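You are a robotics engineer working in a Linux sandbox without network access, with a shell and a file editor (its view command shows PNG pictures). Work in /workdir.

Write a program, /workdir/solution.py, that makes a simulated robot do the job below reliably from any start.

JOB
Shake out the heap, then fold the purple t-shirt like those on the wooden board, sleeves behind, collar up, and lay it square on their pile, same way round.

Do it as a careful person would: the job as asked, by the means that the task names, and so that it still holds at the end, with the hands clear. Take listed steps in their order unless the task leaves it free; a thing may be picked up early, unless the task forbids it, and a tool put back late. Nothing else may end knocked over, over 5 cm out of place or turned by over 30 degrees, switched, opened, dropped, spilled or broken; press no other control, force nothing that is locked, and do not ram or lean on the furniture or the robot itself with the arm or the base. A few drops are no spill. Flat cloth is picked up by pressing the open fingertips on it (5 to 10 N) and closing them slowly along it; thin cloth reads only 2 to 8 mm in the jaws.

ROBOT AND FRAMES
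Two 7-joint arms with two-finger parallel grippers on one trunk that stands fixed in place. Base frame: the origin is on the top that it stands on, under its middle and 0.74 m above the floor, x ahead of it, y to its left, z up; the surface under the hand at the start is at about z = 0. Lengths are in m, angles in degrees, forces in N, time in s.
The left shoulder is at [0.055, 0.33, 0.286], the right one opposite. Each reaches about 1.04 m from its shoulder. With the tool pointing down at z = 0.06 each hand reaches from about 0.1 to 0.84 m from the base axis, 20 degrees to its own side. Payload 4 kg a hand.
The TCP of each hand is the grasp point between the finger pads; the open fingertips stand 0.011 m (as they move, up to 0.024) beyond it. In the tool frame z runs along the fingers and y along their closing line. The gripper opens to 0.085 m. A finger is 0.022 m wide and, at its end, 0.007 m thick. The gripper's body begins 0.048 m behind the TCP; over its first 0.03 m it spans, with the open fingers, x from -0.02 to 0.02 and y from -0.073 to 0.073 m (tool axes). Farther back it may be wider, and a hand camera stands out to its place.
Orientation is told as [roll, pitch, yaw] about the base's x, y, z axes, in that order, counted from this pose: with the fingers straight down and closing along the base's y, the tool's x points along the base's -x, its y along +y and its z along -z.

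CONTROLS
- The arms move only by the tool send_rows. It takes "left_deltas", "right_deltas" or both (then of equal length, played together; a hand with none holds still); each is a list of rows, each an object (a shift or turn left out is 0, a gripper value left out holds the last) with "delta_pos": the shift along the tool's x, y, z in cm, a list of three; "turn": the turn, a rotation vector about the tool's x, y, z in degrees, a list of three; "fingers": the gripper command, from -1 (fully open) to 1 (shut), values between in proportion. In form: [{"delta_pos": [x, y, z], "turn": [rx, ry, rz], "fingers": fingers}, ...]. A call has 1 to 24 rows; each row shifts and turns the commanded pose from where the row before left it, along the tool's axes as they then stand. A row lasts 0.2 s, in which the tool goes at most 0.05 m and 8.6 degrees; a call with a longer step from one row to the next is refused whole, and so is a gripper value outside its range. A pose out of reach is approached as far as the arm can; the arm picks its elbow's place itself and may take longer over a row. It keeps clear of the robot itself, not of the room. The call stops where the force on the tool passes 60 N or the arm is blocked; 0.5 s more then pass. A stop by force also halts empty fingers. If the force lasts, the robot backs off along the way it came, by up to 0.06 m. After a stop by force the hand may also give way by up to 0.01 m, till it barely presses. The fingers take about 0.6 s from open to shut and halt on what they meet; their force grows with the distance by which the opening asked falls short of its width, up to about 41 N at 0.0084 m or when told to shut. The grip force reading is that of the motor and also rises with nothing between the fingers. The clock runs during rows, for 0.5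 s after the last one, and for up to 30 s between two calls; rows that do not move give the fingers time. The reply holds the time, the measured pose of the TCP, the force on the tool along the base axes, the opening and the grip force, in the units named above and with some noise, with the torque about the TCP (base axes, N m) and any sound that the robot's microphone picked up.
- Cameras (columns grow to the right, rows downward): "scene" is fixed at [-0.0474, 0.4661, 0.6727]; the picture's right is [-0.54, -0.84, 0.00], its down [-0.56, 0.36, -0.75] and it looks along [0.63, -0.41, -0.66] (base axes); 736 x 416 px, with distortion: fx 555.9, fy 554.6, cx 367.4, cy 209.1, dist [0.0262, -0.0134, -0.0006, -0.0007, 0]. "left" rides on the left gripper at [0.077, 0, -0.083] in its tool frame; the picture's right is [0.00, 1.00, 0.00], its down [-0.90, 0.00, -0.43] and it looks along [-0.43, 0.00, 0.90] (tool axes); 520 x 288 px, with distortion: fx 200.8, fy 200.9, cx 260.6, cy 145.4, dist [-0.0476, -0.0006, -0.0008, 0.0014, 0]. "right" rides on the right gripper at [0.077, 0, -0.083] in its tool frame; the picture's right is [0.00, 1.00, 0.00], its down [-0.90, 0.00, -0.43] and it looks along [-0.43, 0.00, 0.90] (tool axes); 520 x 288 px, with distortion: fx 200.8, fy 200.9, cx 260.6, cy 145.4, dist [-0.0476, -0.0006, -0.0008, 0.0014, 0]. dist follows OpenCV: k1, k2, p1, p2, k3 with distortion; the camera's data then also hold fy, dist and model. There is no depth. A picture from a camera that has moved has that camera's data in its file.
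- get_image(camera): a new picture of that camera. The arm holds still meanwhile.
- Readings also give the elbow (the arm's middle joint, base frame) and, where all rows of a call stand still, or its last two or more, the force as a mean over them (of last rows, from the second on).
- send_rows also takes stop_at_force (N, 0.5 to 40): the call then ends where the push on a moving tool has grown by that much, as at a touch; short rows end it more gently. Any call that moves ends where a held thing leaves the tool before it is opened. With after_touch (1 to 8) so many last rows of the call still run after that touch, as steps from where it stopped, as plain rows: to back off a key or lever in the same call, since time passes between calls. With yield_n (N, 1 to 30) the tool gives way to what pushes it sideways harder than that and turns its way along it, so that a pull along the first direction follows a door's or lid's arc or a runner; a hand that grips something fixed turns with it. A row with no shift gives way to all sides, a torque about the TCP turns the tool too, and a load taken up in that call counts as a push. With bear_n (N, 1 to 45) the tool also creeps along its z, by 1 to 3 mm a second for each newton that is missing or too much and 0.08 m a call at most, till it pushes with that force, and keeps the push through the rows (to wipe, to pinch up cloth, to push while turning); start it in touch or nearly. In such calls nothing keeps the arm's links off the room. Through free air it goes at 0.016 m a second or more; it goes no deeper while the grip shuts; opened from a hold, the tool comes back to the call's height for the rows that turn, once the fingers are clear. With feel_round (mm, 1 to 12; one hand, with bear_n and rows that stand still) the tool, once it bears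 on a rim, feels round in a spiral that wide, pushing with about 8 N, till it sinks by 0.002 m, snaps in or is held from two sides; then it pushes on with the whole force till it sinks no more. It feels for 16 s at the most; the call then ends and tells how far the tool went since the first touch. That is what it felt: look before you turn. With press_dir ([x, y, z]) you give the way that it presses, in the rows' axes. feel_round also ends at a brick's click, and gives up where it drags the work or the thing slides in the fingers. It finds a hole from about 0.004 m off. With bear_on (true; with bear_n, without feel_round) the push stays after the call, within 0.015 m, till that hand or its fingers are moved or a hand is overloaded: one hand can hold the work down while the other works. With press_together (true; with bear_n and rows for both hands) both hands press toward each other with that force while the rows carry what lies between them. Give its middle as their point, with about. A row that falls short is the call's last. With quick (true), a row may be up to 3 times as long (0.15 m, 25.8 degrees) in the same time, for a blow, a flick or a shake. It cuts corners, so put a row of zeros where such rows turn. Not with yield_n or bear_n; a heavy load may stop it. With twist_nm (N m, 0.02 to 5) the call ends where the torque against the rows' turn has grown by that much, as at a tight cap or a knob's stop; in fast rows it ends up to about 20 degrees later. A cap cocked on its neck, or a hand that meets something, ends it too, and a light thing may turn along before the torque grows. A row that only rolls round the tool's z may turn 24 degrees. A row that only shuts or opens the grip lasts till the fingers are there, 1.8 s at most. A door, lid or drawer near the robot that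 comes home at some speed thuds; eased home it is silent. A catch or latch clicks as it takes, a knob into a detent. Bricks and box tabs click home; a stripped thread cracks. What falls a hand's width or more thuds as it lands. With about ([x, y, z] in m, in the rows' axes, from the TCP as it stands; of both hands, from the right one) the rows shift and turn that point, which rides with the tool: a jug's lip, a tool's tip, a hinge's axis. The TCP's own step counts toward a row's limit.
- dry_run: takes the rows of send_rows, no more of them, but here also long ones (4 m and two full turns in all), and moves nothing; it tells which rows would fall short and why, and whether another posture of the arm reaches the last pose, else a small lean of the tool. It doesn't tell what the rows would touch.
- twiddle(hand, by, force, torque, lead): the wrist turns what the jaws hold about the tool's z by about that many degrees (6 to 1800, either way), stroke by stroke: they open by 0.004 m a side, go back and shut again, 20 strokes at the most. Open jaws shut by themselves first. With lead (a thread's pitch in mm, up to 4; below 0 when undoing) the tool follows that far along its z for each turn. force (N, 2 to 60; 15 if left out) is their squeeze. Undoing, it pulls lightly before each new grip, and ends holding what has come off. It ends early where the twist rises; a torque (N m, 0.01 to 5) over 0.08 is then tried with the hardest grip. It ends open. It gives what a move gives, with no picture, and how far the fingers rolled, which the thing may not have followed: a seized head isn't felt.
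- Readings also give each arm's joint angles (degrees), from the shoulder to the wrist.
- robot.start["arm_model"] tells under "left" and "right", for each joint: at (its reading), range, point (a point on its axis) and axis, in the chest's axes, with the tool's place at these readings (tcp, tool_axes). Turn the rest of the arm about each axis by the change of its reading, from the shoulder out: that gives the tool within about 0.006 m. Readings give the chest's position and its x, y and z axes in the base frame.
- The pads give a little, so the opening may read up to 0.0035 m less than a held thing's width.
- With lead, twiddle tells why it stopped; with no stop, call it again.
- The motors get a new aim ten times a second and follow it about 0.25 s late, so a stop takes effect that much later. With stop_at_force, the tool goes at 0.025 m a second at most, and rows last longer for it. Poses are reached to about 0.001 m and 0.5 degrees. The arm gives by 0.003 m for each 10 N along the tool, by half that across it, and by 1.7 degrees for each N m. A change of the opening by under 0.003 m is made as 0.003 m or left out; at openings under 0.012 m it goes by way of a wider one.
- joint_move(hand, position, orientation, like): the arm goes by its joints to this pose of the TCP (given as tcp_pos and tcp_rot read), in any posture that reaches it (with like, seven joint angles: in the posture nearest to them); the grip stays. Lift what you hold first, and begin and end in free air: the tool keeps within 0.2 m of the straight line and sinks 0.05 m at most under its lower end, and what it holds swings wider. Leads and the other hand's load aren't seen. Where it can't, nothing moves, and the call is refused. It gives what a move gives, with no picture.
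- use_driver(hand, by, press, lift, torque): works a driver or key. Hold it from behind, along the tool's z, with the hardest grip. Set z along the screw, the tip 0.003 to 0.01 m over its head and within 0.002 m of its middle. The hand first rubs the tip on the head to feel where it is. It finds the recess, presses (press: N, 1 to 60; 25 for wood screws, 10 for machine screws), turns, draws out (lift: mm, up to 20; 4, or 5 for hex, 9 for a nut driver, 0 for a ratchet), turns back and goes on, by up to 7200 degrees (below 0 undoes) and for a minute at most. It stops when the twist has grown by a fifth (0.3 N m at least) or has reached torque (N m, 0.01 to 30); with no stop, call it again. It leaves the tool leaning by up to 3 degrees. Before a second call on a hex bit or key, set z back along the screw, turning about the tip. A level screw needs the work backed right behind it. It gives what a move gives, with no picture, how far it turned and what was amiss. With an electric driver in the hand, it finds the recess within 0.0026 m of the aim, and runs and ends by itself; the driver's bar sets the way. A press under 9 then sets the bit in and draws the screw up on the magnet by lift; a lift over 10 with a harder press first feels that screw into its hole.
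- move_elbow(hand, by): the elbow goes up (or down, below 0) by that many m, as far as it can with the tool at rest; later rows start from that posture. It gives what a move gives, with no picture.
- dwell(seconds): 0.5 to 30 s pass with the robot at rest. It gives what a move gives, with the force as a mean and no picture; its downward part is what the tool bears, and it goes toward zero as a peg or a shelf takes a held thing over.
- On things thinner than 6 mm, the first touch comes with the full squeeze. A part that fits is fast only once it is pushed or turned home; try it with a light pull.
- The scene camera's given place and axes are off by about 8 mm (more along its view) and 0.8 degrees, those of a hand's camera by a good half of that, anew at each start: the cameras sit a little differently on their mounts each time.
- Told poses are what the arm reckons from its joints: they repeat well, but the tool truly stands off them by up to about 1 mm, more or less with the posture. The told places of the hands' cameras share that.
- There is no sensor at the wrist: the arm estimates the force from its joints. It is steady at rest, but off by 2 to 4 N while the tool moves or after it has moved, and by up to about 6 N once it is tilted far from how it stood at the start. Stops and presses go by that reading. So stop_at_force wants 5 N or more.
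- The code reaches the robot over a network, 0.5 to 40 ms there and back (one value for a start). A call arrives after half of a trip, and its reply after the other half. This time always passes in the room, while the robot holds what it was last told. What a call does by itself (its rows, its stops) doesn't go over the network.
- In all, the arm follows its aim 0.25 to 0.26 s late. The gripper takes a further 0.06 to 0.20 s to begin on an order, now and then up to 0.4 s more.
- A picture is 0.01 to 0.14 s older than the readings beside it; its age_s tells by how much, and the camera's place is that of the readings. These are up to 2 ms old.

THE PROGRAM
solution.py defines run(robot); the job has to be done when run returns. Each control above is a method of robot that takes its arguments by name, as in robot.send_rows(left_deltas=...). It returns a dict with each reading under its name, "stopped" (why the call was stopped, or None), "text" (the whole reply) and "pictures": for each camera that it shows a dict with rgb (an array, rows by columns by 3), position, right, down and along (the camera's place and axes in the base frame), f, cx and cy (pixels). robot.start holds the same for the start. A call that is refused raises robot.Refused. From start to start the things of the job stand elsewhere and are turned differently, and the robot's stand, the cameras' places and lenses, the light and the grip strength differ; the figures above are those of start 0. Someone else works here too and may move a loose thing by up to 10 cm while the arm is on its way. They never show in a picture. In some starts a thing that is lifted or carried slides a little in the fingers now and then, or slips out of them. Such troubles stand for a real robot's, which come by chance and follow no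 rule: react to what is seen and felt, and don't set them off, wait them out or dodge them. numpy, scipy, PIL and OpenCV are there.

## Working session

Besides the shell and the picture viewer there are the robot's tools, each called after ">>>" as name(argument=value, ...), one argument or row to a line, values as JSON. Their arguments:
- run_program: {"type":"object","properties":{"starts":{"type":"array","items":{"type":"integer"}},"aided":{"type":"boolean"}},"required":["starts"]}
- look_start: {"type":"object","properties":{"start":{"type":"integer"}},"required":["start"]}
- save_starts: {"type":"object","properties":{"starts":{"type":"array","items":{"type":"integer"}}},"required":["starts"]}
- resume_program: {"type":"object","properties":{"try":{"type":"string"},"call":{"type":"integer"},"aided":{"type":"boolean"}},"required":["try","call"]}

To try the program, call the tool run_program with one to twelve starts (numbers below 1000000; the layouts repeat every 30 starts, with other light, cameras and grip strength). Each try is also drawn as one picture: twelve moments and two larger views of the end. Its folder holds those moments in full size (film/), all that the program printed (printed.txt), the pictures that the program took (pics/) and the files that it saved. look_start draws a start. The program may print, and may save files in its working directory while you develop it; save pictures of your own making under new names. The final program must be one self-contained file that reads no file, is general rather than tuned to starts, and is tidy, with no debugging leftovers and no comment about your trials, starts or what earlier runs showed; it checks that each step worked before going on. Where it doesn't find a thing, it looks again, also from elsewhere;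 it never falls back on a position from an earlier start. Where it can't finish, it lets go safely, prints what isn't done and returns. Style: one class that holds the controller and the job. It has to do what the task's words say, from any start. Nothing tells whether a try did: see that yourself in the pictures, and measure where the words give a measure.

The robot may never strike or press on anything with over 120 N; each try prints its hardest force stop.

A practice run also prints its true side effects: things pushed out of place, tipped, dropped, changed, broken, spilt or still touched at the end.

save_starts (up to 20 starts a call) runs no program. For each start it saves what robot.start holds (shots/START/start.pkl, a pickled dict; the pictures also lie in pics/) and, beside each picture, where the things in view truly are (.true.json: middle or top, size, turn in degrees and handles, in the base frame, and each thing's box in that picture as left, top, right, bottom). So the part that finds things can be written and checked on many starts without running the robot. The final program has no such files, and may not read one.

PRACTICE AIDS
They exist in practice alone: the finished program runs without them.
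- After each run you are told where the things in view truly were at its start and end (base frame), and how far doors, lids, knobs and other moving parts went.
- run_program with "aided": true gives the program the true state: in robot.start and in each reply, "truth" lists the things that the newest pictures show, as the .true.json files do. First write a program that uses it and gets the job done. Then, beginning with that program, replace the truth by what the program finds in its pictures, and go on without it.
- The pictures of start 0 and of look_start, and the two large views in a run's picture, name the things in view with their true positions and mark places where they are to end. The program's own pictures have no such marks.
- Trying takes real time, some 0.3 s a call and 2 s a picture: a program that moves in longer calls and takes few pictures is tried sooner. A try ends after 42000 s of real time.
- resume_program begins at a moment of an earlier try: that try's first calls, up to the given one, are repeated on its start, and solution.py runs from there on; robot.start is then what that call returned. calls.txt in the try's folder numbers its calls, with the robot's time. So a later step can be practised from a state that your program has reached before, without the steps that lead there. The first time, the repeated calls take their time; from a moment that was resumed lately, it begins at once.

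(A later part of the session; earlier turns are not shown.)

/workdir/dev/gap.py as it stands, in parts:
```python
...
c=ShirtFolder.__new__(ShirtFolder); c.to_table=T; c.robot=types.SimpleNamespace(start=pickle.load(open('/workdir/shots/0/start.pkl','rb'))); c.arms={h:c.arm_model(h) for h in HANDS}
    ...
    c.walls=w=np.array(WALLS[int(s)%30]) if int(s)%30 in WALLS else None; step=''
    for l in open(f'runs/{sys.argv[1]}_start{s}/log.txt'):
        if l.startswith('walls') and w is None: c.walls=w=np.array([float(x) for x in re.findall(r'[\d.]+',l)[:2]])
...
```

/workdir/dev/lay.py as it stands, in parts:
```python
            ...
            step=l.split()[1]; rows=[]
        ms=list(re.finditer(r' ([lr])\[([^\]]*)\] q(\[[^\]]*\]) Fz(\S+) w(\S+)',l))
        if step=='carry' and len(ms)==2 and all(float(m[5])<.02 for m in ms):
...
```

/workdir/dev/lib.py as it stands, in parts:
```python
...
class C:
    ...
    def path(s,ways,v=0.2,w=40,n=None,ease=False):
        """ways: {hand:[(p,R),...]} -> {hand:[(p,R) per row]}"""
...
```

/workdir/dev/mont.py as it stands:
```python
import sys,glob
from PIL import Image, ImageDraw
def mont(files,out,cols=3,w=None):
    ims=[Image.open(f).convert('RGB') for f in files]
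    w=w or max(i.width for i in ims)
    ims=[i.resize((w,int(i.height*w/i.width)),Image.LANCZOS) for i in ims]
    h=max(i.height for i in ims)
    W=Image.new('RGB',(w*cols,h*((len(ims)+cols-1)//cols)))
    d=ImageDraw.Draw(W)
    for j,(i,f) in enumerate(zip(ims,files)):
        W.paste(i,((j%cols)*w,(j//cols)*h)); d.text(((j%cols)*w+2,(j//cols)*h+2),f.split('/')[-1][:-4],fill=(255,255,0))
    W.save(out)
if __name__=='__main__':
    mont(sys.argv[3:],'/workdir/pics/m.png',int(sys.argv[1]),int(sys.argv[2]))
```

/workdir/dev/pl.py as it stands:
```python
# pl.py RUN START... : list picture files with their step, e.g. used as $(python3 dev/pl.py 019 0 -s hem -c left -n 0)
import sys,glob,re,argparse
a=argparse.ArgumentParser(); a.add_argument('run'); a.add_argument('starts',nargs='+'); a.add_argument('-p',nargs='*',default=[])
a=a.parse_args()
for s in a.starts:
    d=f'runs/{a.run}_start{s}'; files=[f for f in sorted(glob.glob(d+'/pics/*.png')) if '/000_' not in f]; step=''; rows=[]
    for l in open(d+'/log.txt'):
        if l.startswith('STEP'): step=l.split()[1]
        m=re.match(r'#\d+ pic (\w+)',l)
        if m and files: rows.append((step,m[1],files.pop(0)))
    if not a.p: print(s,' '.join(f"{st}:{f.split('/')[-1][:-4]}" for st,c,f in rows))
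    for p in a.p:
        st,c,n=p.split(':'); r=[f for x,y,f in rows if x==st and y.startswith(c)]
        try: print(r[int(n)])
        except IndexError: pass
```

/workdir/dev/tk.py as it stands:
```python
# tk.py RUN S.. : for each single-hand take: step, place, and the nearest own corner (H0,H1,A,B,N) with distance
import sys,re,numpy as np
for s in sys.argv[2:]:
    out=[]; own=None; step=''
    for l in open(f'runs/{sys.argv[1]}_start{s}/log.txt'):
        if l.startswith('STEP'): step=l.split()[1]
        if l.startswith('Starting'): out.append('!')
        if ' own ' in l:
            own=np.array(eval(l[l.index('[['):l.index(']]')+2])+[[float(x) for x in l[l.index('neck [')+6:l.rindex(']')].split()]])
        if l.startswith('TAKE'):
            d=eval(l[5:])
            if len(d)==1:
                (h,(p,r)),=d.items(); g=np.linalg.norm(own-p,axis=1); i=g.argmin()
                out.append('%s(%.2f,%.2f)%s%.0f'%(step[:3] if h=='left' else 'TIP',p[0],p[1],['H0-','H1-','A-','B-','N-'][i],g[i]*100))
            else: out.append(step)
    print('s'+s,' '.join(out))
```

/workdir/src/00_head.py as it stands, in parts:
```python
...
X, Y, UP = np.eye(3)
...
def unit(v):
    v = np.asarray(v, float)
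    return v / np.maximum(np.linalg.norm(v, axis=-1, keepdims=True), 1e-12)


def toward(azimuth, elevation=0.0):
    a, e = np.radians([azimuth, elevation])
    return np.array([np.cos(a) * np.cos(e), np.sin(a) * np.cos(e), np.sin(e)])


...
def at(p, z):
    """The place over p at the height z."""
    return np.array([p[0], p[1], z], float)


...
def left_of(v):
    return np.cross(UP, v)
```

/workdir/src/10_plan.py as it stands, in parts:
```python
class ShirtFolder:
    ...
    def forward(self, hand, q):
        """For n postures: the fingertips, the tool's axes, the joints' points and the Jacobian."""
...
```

View /workdir/pics/t.png

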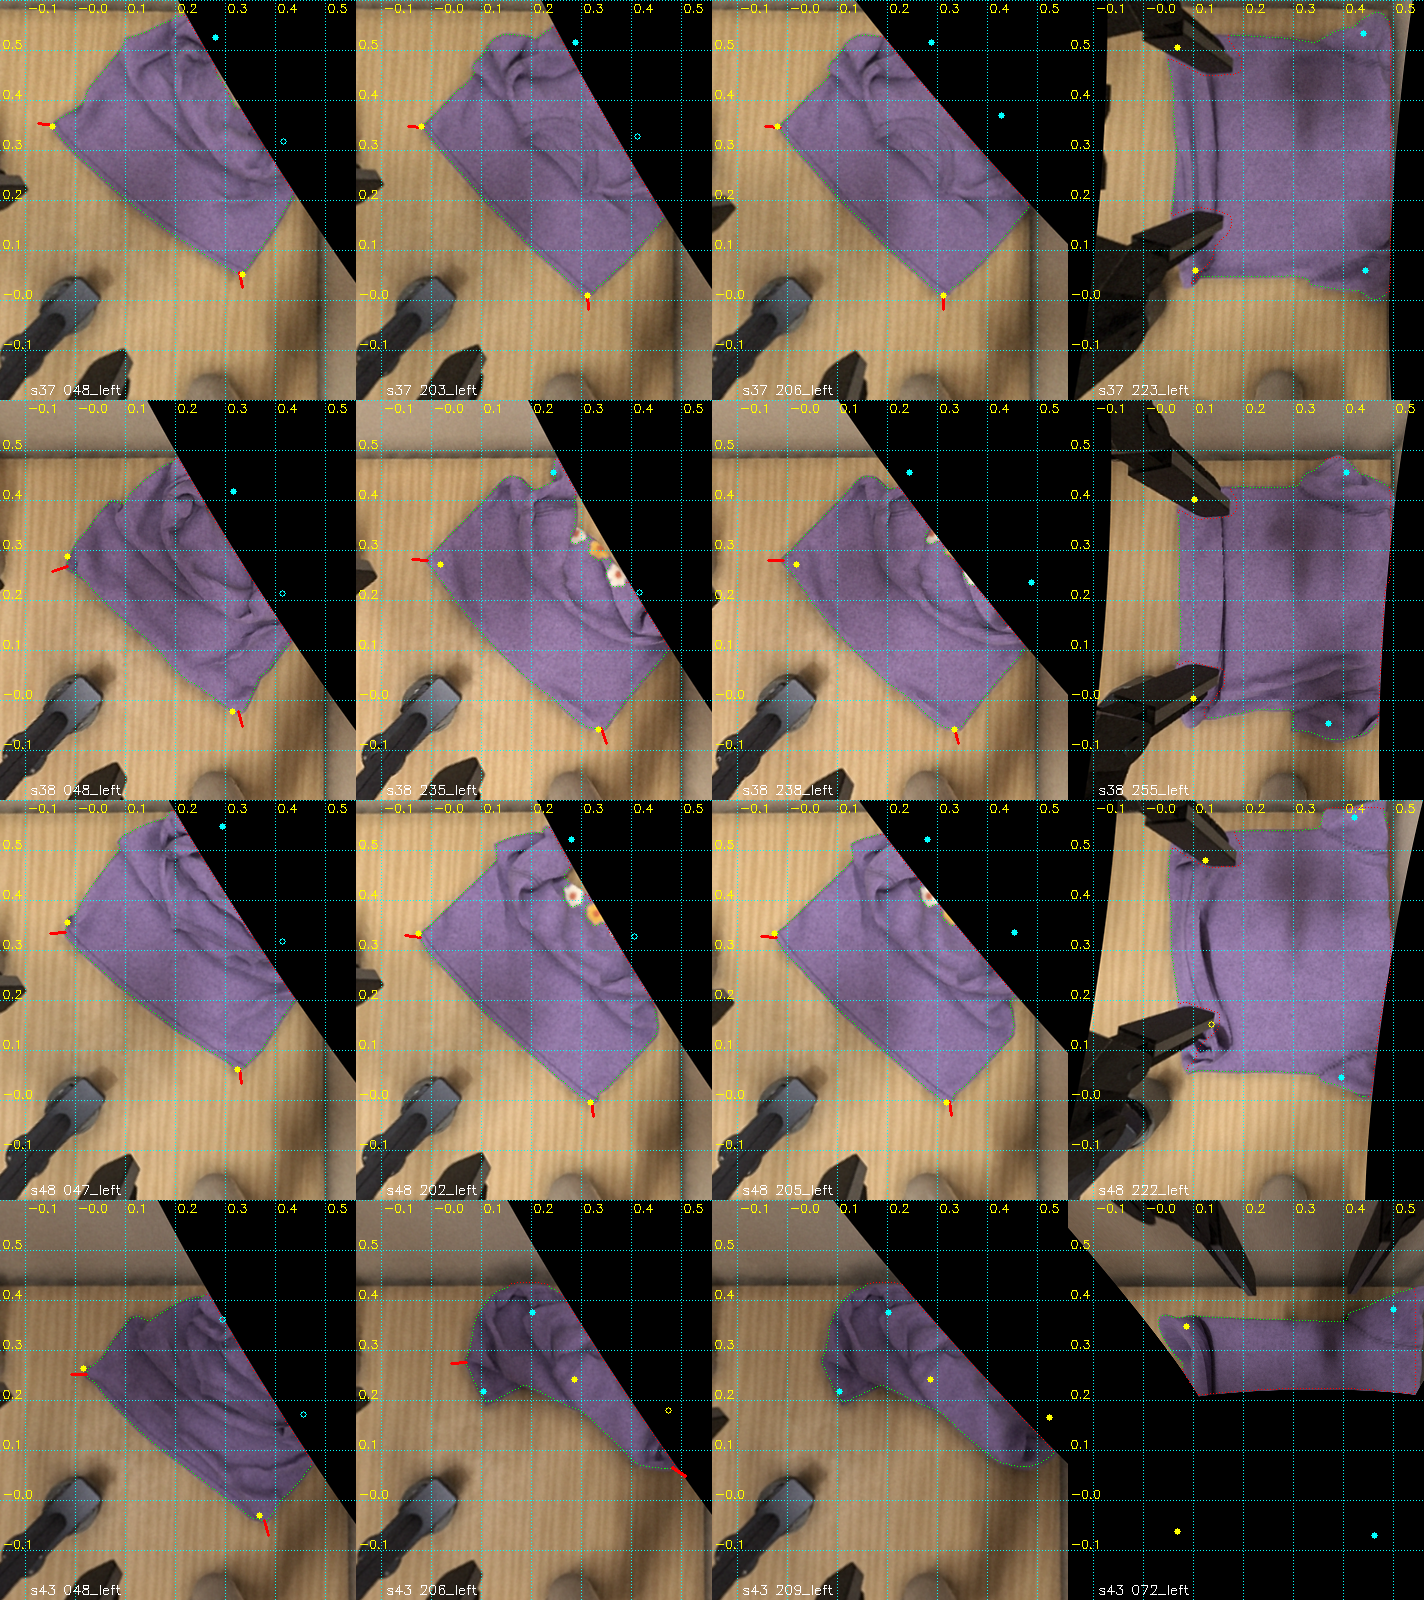

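```bash
cd /workdir
cat dev/pv.py; python3 dev/pl.py 023 36 | tr ' ' '\n' | grep -E "carry|look" | tr '\n' ' '; python3 dev/mont.py 4 440 $(python3 dev/pl.py 023 36 42 37 47 -p carry:left:1 carry:right:-3 carry:left:2 carry:right:-2 carry:left:3 carry:right:-1 look:right:0 carry:left:0)
```

```text
# pv.py RUN step:cam:idx S... : pictures projected on the pile's top, in its frame -> pics/t.png
import sys,os,re,subprocess; sys.path.insert(0,'/workdir/dev')
from see import *
run=sys.argv[1]; ims=[]; res=float(os.environ.get('RES',.002)); n=int(os.environ.get('C',6))
for s in sys.argv[3:]:
  for sel in sys.argv[2].split(','):
    f=subprocess.check_output(['python3','dev/pl.py',run,s,'-p',sel],text=True).strip()
    l=[l for l in open(f'runs/{run}_start{s}/log.txt') if l.startswith('PILE')][0]; x=[float(v) for v in re.findall(r'-?[\d.]+(?:e-?\d+)?',l)]
    mid=np.array(x[:3]); u=toward(x[3]); v=left_of(u); p=pic(f); a,b=np.meshgrid(np.arange(.22,-.26,-res),np.arange(.26,-.28,-res))
    im=np.nan_to_num(sample(p,p['rgb'],at(mid,PILE_TOP+.004)+a[...,None]*v+b[...,None]*u)).astype(np.uint8).copy()
    px=lambda a,b:(int((.22-a)/res),int((.26-b)/res))
    cv2.rectangle(im,px(.139,.175),px(-.139,-.175),(255,255,0)); cv2.putText(im,'s'+s,(4,14),0,.5,(255,255,255)); ims.append(im)
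ims+=[ims[0]*0]*(-len(ims)%min(n,len(ims)))
Image.fromarray(np.vstack([np.hstack(ims[i:i+n]) for i in range(0,len(ims),n)])).save('/workdir/pics/t.png')
carry:086_right carry:089_left carry:095_scene carry:100_left carry:101_right carry:103_left carry:104_right carry:107_left carry:108_right look:114_right look:115_right 
```

View /workdir/pics/m.png

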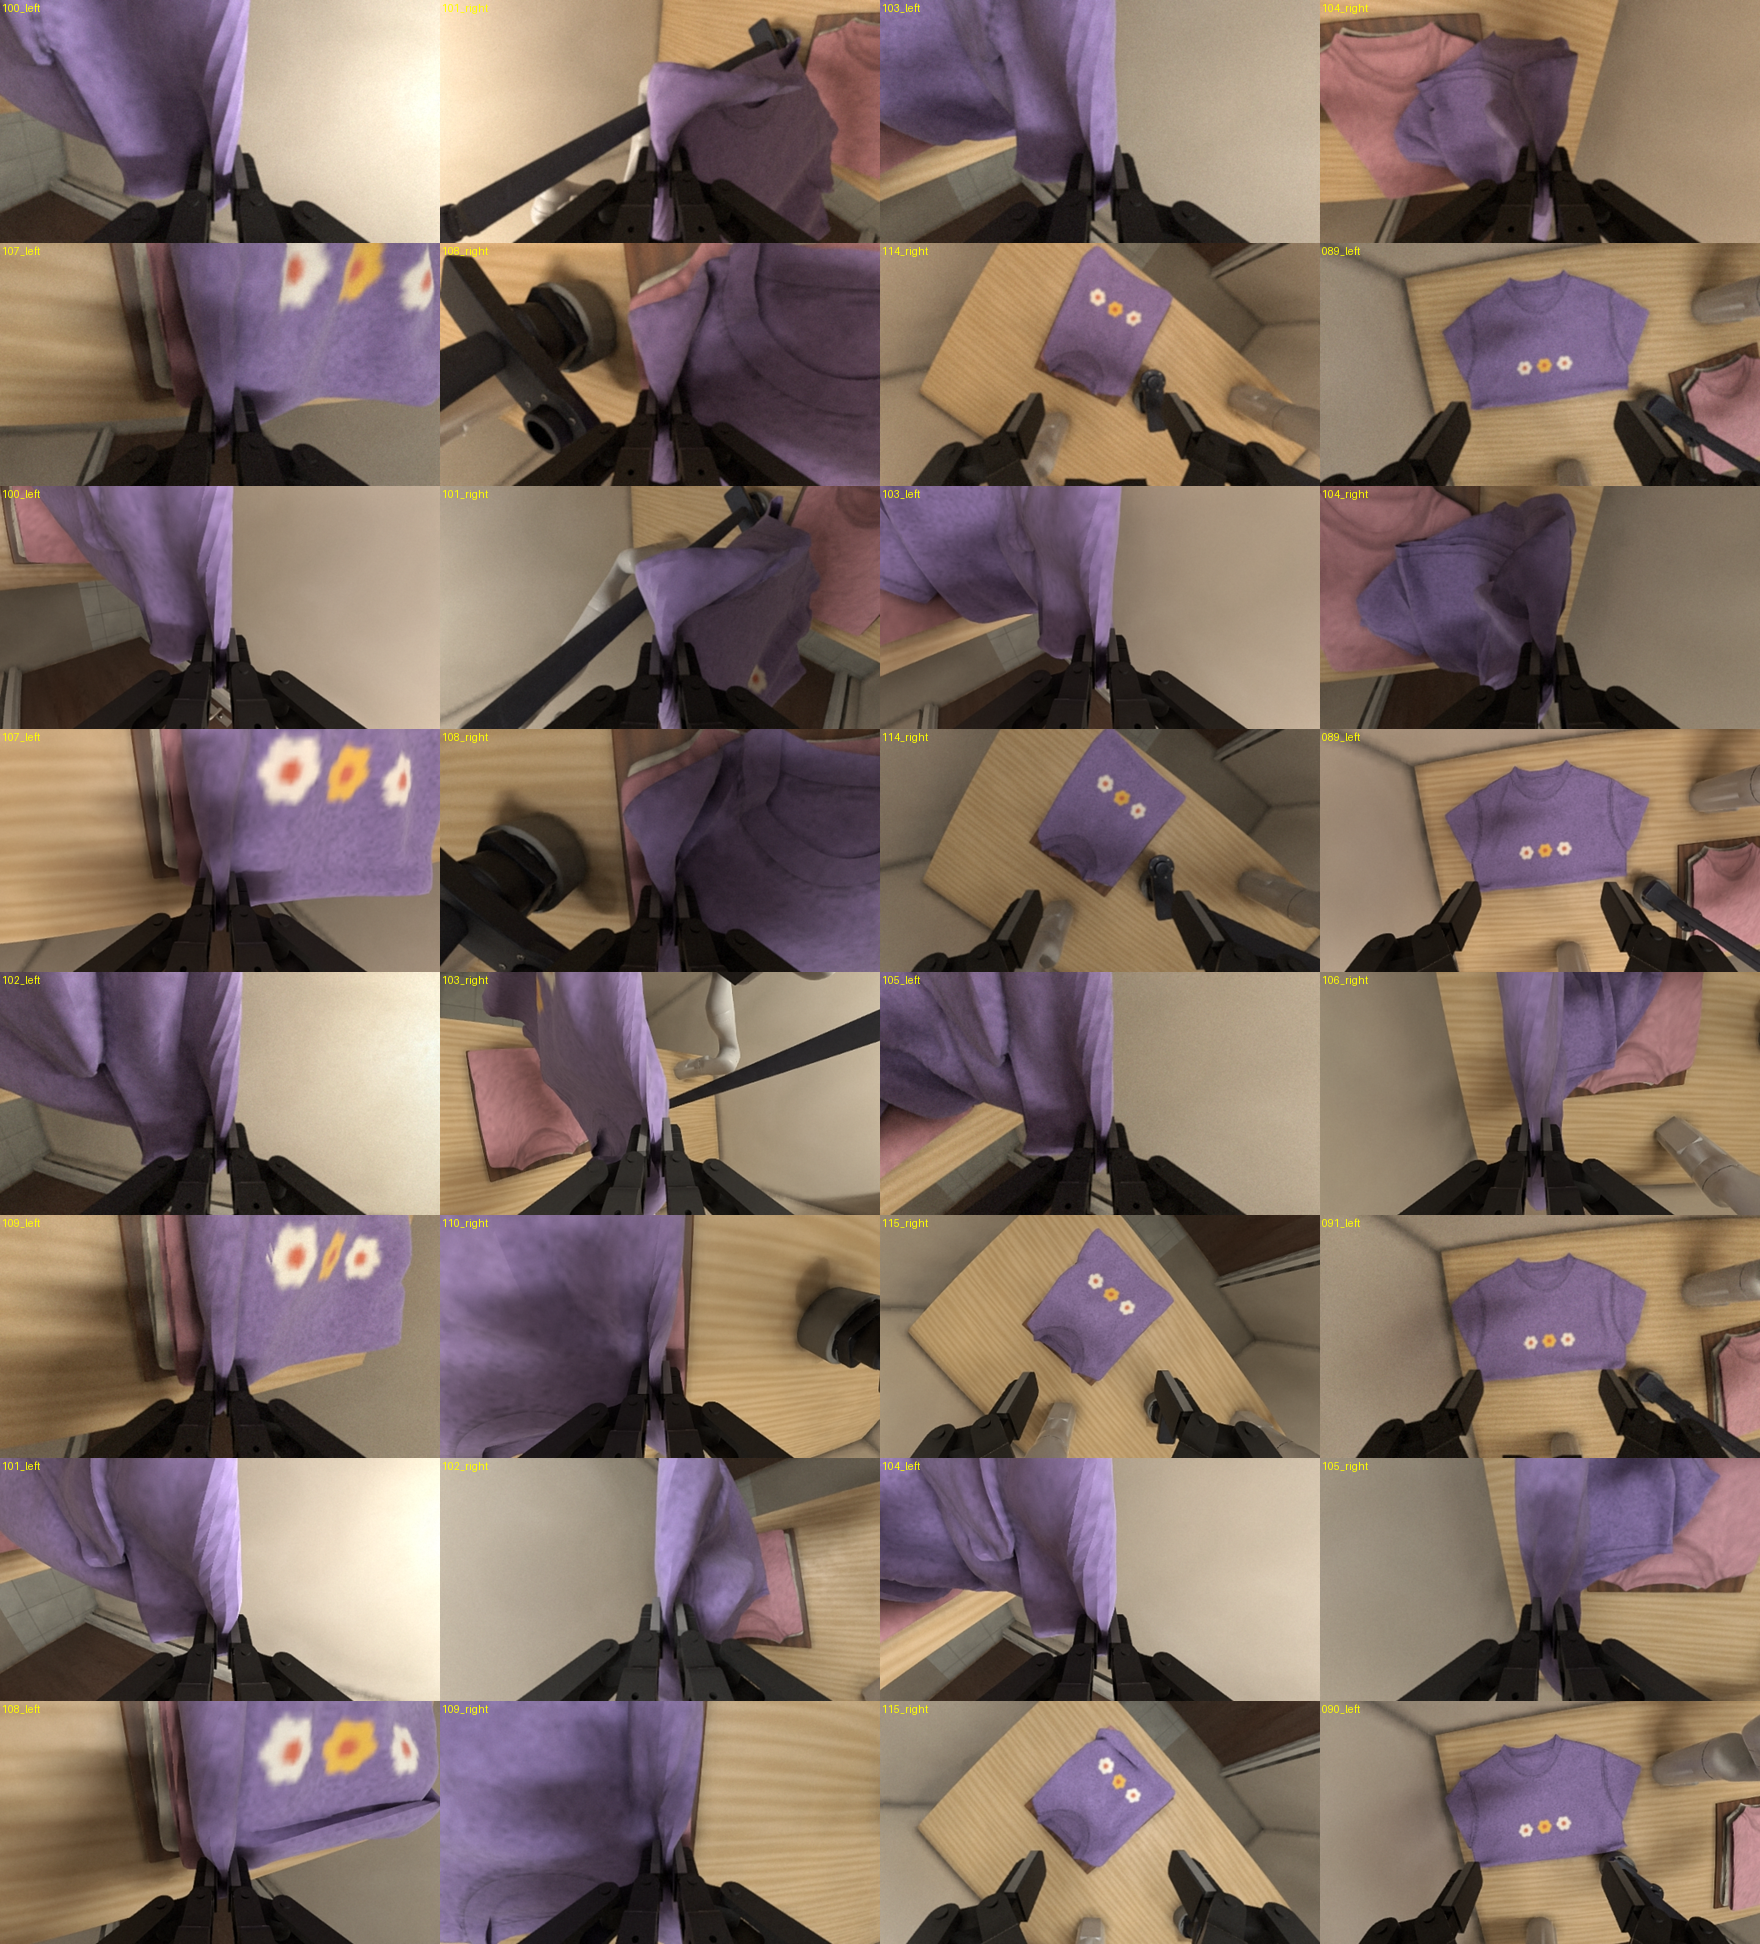

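```bash
cd /workdir; cat > dev/hang.py <<'E'
# hang.py RUN S.. : true points in the ridge's frame (station from left hand, depth, side) while carried, and in the pile's frame when laid
import sys; sys.path.insert(0,'/workdir/dev')
from gap import *
for s in sys.argv[2:]:
    step=''; tips={}; n=0
    for l in open(f'runs/{sys.argv[1]}_start{s}/log.txt'):
        if l.startswith('STEP'): step=l.split()[1]
        if l.startswith('PILE'):
            x=[float(v) for v in re.findall(r'-?[\d.]+(?:e-?\d+)?',l)]; mid=np.array(x[:3]); u=toward(x[3]); v=left_of(u); n=0; out='s%-3s'%s
        for m in re.finditer(r' ([lr])\[([^\]]*)\] q(\[[^\]]*\])',l):
            h={'l':'left','r':'right'}[m[1]]; R=c.forward(h,np.array([eval(m[3])],float))[1][0]; tips[h]=np.array([float(a) for a in m[2].split()])+.012*R[:,2]
        if step in('carry','look') and ' pic ' in l and 'own' in l and (step=='look' or 'left' in l and tips['left'][1]<-.1 and np.linalg.norm(tips['left']-tips['right'])<.25):
            P=np.array(eval(l[l.index('[['):l.index(']]')+2])+[[float(x) for x in l[l.index('neck [')+6:l.index('] open')].split()]]); n+=1
            if n==1:
                e=unit(at(tips['right']-tips['left'],0)); Q=(P-tips['left'])@np.array([e,-UP,left_of(e)]).T
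                out+=' slope %+.1f '%np.degrees(np.arcsin(unit(tips['right']-tips['left'])[2]))+' '.join('%s%s'%(k,(Q[i]*1000).round().astype(int)) for k,i in (('N',4),('H1',1),('A',2)))
            if n in(2,4):
                Q=(P-mid)@np.array([u,v,UP]).T; out+=' | '+' '.join('%s%s'%(k,(Q[i]*1000).round().astype(int)) for k,i in (('H1',1),('A',2))+((('N',4),('H0',0),('B',3)) if n==4 else ()))
            if n==4: print(out)
E
python3 dev/hang.py 023 37 41 47 43 39 33 38 45 49 36 48 42
```

```text
s37  slope -2.5 N[277 156 -10] H1[210 359  32] A[105 478 -15] | H1[107 -39  10] A[-25  45   4] | H1[107 -32   2] A[-25  44   1] N[171  -5   2] H0[117  29   2] B[ 36 -30   9]
s41  slope -2.4 N[263 142  14] H1[229 361  11] A[125 472 -16] | H1[121 -35  10] A[ 3 45  1] | H1[122 -30   1] A[ 4 46  1] N[167  11   2] H0[131  64   2] B[ 22 -21   7]
s41  slope -2.2 N[257 148 -44] H1[195 385  53] A[143 468 -16] | H1[95 -5  9] A[ 8 31  1] | H1[96 -3  2] A[ 8 31  1] N[172   2   2] H0[121  53   4] B[ 30 -51  11]
s47  slope -2.1 N[279 136 -49] H1[207 390  17] A[143 475 -47] | H1[ 98 -15   7] A[12 14  1] | H1[100 -14   2] A[11 14  1] N[168   3   2] H0[137  67   2] B[ 30 -38  10]
s43  slope -1.3 N[289 137   4] H1[240 340  -4] A[135 468 -41] | H1[113 -69   2] A[ 8 21  1] | H1[114 -68   2] A[ 8 21  1] N[165  -9   2] H0[114  12   2] B[ 61 -46  19]
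s39  slope -1.8 N[292 121 -19] H1[217 370   7] A[139 463 -25] | H1[ 93 -35   2] A[20 36  7] | H1[ 94 -31   2] A[20 36  3] N[159  13   2] H0[121  72   2] B[ 28 -15  15]
s39  slope -0.7 N[290 111 -20] H1[203 381  -2] A[150 460 -36] | H1[ 80 -23  11] A[30 31  1] | H1[ 84 -21   2] A[30 31  1] N[161   7   2] H0[147  60   2] B[ 30 -47  17]
s33  slope -0.4 N[306 109 -21] H1[251 359 -16] A[168 457 -51] | H1[101 -24   2] A[13  9  5] | H1[101 -24   2] A[14  9  2] N[163   4   2] H0[131  65   2] B[22 -8 20]
s38  slope -3.5 N[257 155 -18] H1[184 385  23] A[ 73 471 -25] | H1[ 84 -15   2] A[-32  41   2] | H1[ 84 -16   2] A[-32  41   1] N[159  -7   2] H0[141  54   2] B[ 42 -50  10]
s45  slope -3.1 N[245 158   0] H1[193 386  20] A[132 470 -35] | H1[ 86 -18   2] A[ 0 24  1] | H1[ 89 -15   2] A[ 0 24  1] N[164   4   2] H0[132  80   2] B[36 -5 10]
s49  slope -1.6 N[282 137 -27] H1[203 378   5] A[116 467 -54] | H1[101 -35   2] A[3 8 1] | H1[102 -33   2] A[3 8 1] N[163  -3   2] H0[120  19   2] B[ 41 -47  15]
s36  slope -0.1 N[297 138  -6] H1[235 338  39] A[130 466 -25] | H1[ 92 -26  20] A[-23  31   1] | H1[ 91 -13   5] A[-23  31   1] N[157 -14   2] H0[98 43  2] B[ 45 -27  18]
s48  slope -1.6 N[261 152   6] H1[180 392  49] A[112 473 -33] | H1[75  2  9] A[-27  33   2] | H1[75  2  1] A[-27  33   2] N[158  -3   2] H0[126 103   2] B[ 24 -13  20]
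s42  slope +0.3 N[296 144   3] H1[230 361  30] A[140 471 -39] | H1[ 90 -26  15] A[-14  32   1] | H1[ 90 -21   2] A[-13  32   1] N[160 -16   2] H0[98 26  2] B[ 44 -40   9]
```

```bash
cd /workdir; ls runs/023_start39/film; python3 -c "
from PIL import Image
im=Image.open('runs/023_start39/film.png'); print(im.size)"; cat runs/023_start39/printed.txt | tail -20 | cut -c1-600
```

```text
00_0s.png
01_31s.png
02_63s.png
03_94s.png
04_125s.png
05_161s.png
06_223s.png
07_275s.png
08_339s.png
09_367s.png
10_400s.png
11_440s.png
(1280, 1000)
```

View /workdir/runs/023_start39/film.png

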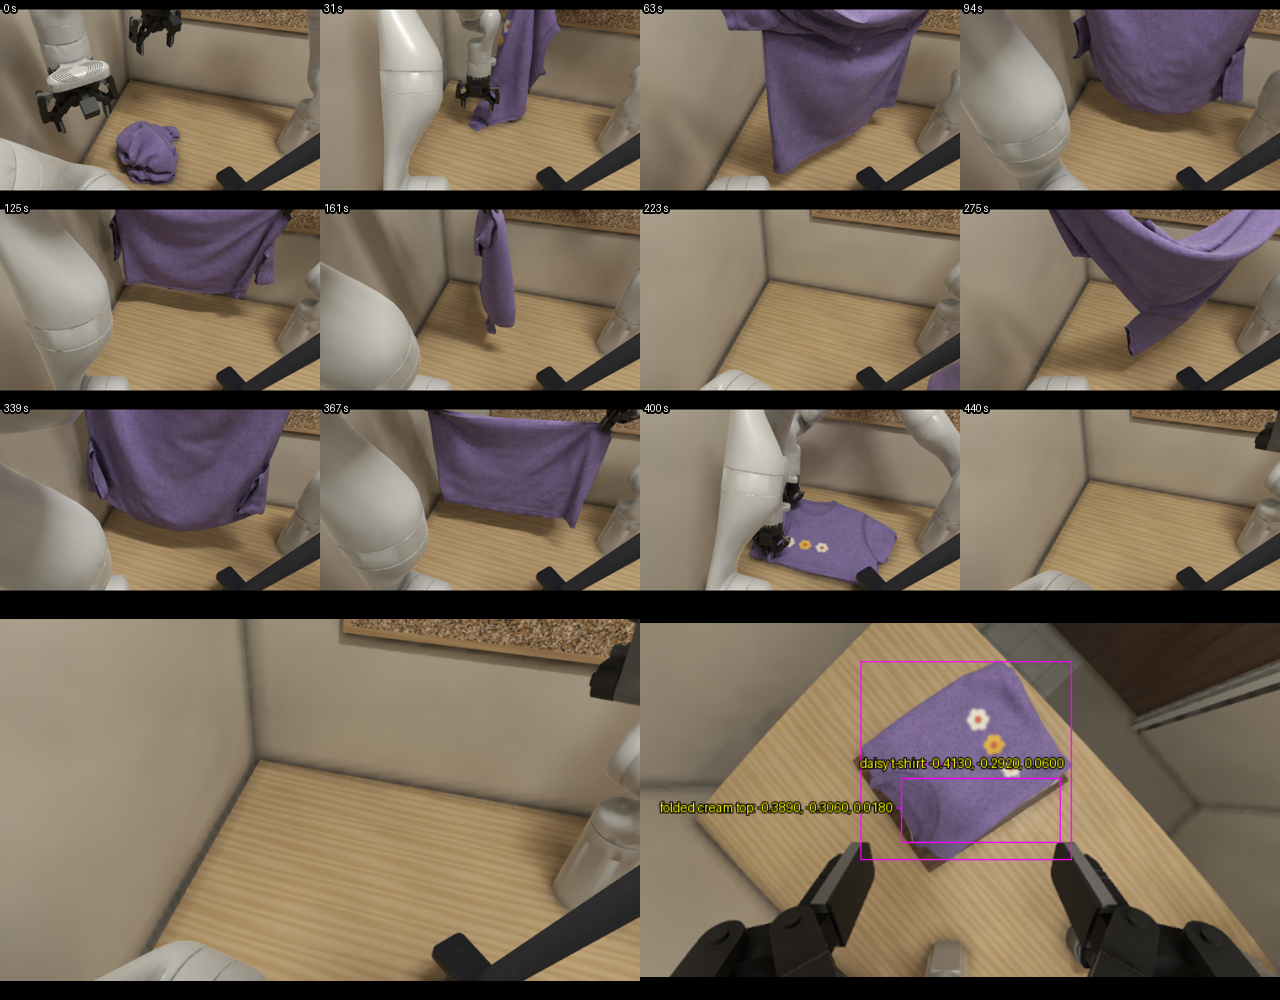

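```bash
cd /workdir; python3 - <<'E'
import re,numpy as np
for s in (33,36,37,38,39,41,42,43,45,47,48,49):
    step=''
    for l in open(f'runs/023_start{s}/log.txt'):
        if l.startswith('STEP'): step=l.split()[1]
        if ' own ' in l: own=np.array(eval(l[l.index('[['):l.index(']]')+2])+[[float(x) for x in l[l.index('neck [')+6:l.index('] open')].split()]])
        if l.startswith('TAKE') and step=='carry':
            d=eval(l[5:]); r=d['right'][0]; L=d['left'][0]
            hem=np.interp(r[1],own[[1,0],1],own[[1,0],0]); print(s,'hem beyond right %.3f'%(hem-r[0]),'H0-H1 dx %.3f'%(own[0,0]-own[1,0]),'neck station %.3f'%(own[4,0]-L[0]+.028),'A',(own[2,:2]-L[:2]+[.028,0]).round(3),'B',(own[3,:2]-L[:2]+[.028,0]).round(3))
E
cat dev/fake.py | head -60; cat dev/f.sh
```

```text
33 hem beyond right 0.023 H0-H1 dx -0.022 neck station 0.347 A [ 0.244 -0.392] B [0.22  0.119]
36 hem beyond right -0.003 H0-H1 dx -0.033 neck station 0.348 A [ 0.215 -0.428] B [0.238 0.094]
37 hem beyond right 0.023 H0-H1 dx 0.009 neck station 0.349 A [ 0.221 -0.41 ] B [0.24  0.096]
38 hem beyond right 0.035 H0-H1 dx 0.028 neck station 0.340 A [ 0.243 -0.392] B [0.199 0.132]
39 hem beyond right 0.033 H0-H1 dx 0.034 neck station 0.341 A [ 0.227 -0.399] B [0.213 0.115]
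39 hem beyond right 0.061 H0-H1 dx 0.062 neck station 0.348 A [ 0.217 -0.404] B [0.209 0.112]
41 hem beyond right 0.019 H0-H1 dx 0.046 neck station 0.343 A [ 0.229 -0.39 ] B [0.217 0.101]
41 hem beyond right 0.018 H0-H1 dx 0.028 neck station 0.349 A [ 0.243 -0.391] B [0.195 0.12 ]
42 hem beyond right 0.016 H0-H1 dx -0.012 neck station 0.344 A [ 0.223 -0.437] B [0.247 0.111]
43 hem beyond right 0.020 H0-H1 dx 0.006 neck station 0.349 A [ 0.238 -0.398] B [0.248 0.134]
45 hem beyond right 0.042 H0-H1 dx 0.049 neck station 0.350 A [ 0.247 -0.406] B [0.225 0.122]
47 hem beyond right 0.051 H0-H1 dx 0.053 neck station 0.348 A [ 0.247 -0.419] B [0.225 0.083]
48 hem beyond right 0.022 H0-H1 dx 0.040 neck station 0.345 A [ 0.241 -0.41 ] B [0.21  0.106]
49 hem beyond right 0.030 H0-H1 dx 0.049 neck station 0.336 A [ 0.224 -0.41 ] B [0.212 0.122]
# kinematics-only stand-in to check motion plans
import sys,pickle; sys.path.insert(0,'/workdir/dev')
from lib import *
class Fake:
    class Refused(Exception): pass
    def __init__(s,i=0,q=None):
        s.start=pickle.load(open(f'/workdir/shots/{i}/start.pkl','rb')); s.L=dict(s.start); s.arm={h:Arm(h) for h in HANDS}
        s.start['truth']=json.load(open(f'/workdir/shots/{i}/pics/000_left.true.json'))['things']
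        if q:
            for h in q: s.set(h,np.array(q[h],float))
            s.start.update(s.L)
        s.cmd={h:(np.array(s.L[h+'_tcp_pos']),Rm(*s.L[h+'_tcp_rot'])) for h in HANDS}
    def set(s,h,q):
        t,R,_,_=s.arm[h].fk(q); s.L[h+'_tcp_pos']=list(t); s.L[h+'_tcp_rot']=list(rpy(R)); s.L[h+'_joint angles']=list(q)
    def send_rows(s,left_deltas=None,right_deltas=None,**kw):
        s.L=dict(s.L); s.L['text']=''
        for h,rows in (('left',left_deltas),('right',right_deltas)):
            if not rows: continue
            p,R=s.cmd[h]; q=s.L[h+'_joint angles']
            for r in rows:
                k=3 if kw.get('quick') else 1
                assert np.linalg.norm(r['delta_pos'])<=5*k and np.linalg.norm(r['turn'])<=8.6*k,r
                p=p+R@np.array(r['delta_pos'])/100; R=R@Rot.from_rotvec(np.radians(r['turn'])).as_matrix()
                q,ok=s.arm[h].ik(p,R,q)
                if not ok: s.L['text']='out of reach'; p,R=s.arm[h].fk(q)[:2]; break
            s.cmd[h]=(p,R); s.set(h,q)
        s.L['time_s']=round(s.L['time_s']+.5+.2*len(left_deltas or right_deltas),1)
        return s.L
    def joint_move(s,hand,position,orientation,like=None):
        q,ok=s.arm[hand].ik(np.array(position),Rm(*orientation),like,200)
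        s.L=dict(s.L); s.set(hand,q); s.cmd[hand]=s.arm[hand].fk(q)[:2]; return s.L
    def move_elbow(s,**k): return s.L
    def dwell(s,seconds): return s.L
    def get_image(s,camera): return s.start
if __name__=='__main__':
    import os; os.environ['FAKE']='1'
    g={}; exec(open('/workdir/solution.py').read(),g); g['run'](Fake(int(sys.argv[1]),eval(sys.argv[2]) if len(sys.argv)>2 else None))
#!/bin/bash
# f.sh L... : fake-run solution.py, summary (flaw/cost of each plan; cheap plans hidden)
export OMP_NUM_THREADS=1 OPENBLAS_NUM_THREADS=1; cd /workdir
one(){ echo "L$1 $(python3 dev/fake.py $1 2>&1 | awk '/^STEP/{printf " |%s",$2} /plan flaw/{if($5>45||$3>.5){printf " %s/%s",$3,$5; if($7>1)printf "x%s",$7; if(NF>9)printf " [%s %s %s]",$11,$12,$13}} /mended/{if($2>.8)printf " m%s",$2} /^(ERR|NOTE|Start|Trying|Trace)/{printf " %s",$0}' | cut -c1-420)"; }
export -f one; printf '%s\n' "$@" | xargs -P2 -I{} bash -c 'one {}'
```

```bash
cd /workdir; cat > dev/skew.py <<'E'
import re,sys,glob,numpy as np
rows=[]
for d in sum([sorted(glob.glob(f'runs/{r}_start*')) for r in sys.argv[1:]],[]):
    step=''
    for l in open(d+'/log.txt'):
        if l.startswith('STEP'): step=l.split()[1]
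        if ' own ' in l: own=np.array(eval(l[l.index('[['):l.index(']]')+2])+[[float(x) for x in l[l.index('neck [')+6:l.index('] open')].split()]])
        if l.startswith('CLOSE') and step=='turn': globals()['c'+l.split()[1]]=float(l[l.index('[')+1:].split()[0])
        if l.startswith('TAKE') and step=='turn':
            t=eval(l[5:]); e=np.subtract(t['left'][0],t['right'][0]); used=np.degrees(np.arctan2(-e[0],e[1]))
        if l.startswith('PRINT'):
            a=float(l[l.index(']')+1:].split()[0])
            if step=='turn': a1=a
            if step=='carry':
                e=own[0]-own[1]; h=np.degrees(np.arctan2(-e[0],e[1])); rows.append((a1,used,-np.degrees((cleft-cright)/.41),a,h,(a-h)/2)); print(d[5:],'print %.1f used %.1f close %.1f | print %.1f hem %.1f skew %.1f'%rows[-1])
R=np.array(rows); A=np.c_[R[:,0],R[:,2],np.ones(len(R))]; y=R[:,5]+R[:,1]; w=np.linalg.lstsq(A,y,rcond=None)[0]; print(w,(A@w-y).std(),R[:,5].mean(),R[:,5].std())
E
python3 dev/skew.py 022 023
```

```text
022_start0 print 5.2 used 2.6 close 1.0 | print 0.1 hem -1.9 skew 1.0
022_start1 print 3.4 used 1.8 close -0.6 | print -0.1 hem 6.3 skew -3.2
022_start10 print 5.1 used 2.6 close -0.0 | print -0.3 hem -2.8 skew 1.3
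022_start14 print 0.5 used 0.3 close 0.4 | print 1.2 hem -4.0 skew 2.6
022_start16 print 1.6 used 0.8 close -0.7 | print -2.9 hem 1.2 skew -2.0
022_start2 print -4.0 used -2.0 close -0.0 | print 1.3 hem 0.4 skew 0.5
022_start3 print 6.7 used 3.3 close 0.7 | print -10.1 hem 8.6 skew -9.4
022_start4 print -4.0 used -2.0 close -1.3 | print 0.1 hem 7.0 skew -3.4
022_start5 print -0.4 used -0.3 close -1.1 | print 1.1 hem -6.7 skew 3.9
022_start6 print 4.0 used 1.9 close -0.3 | print 2.3 hem 0.8 skew 0.7
022_start9 print -1.7 used -0.9 close -0.1 | print -2.9 hem 0.2 skew -1.6
023_start33 print 3.3 used 1.6 close 1.0 | print 1.6 hem 2.7 skew -0.5
023_start36 print 0.1 used -0.0 close -0.3 | print -1.0 hem 4.4 skew -2.7
023_start37 print 2.9 used 1.3 close 0.7 | print -2.1 hem -1.1 skew -0.5
023_start38 print 3.5 used 1.8 close -0.3 | print 0.4 hem -3.6 skew 2.0
023_start39 print 2.2 used 1.1 close -0.6 | print -0.1 hem -4.7 skew 2.3
023_start39 print 6.0 used 3.0 close -0.3 | print 3.4 hem -8.0 skew 5.7
023_start41 print 6.5 used 3.3 close -0.6 | print 1.1 hem -6.4 skew 3.7
023_start41 print 2.7 used 1.4 close -0.4 | print 1.7 hem -4.1 skew 2.9
023_start42 print 0.8 used 0.4 close -0.7 | print -0.8 hem 1.5 skew -1.1
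023_start43 print -0.4 used -0.1 close 0.1 | print -1.6 hem -0.8 skew -0.4
023_start45 print 3.4 used 1.7 close -0.4 | print 3.2 hem -6.1 skew 4.7
023_start47 print 3.3 used 1.7 close -0.7 | print 1.7 hem -6.4 skew 4.0
023_start48 print 2.4 used 1.1 close -0.7 | print 2.8 hem -6.2 skew 4.5
023_start49 print 2.2 used 1.1 close -0.0 | print -1.7 hem -6.4 skew 2.4
[ 0.79507532 -1.87766663 -0.35022174] 3.0621732220962103 0.6908077569496278 3.265670069991856
```

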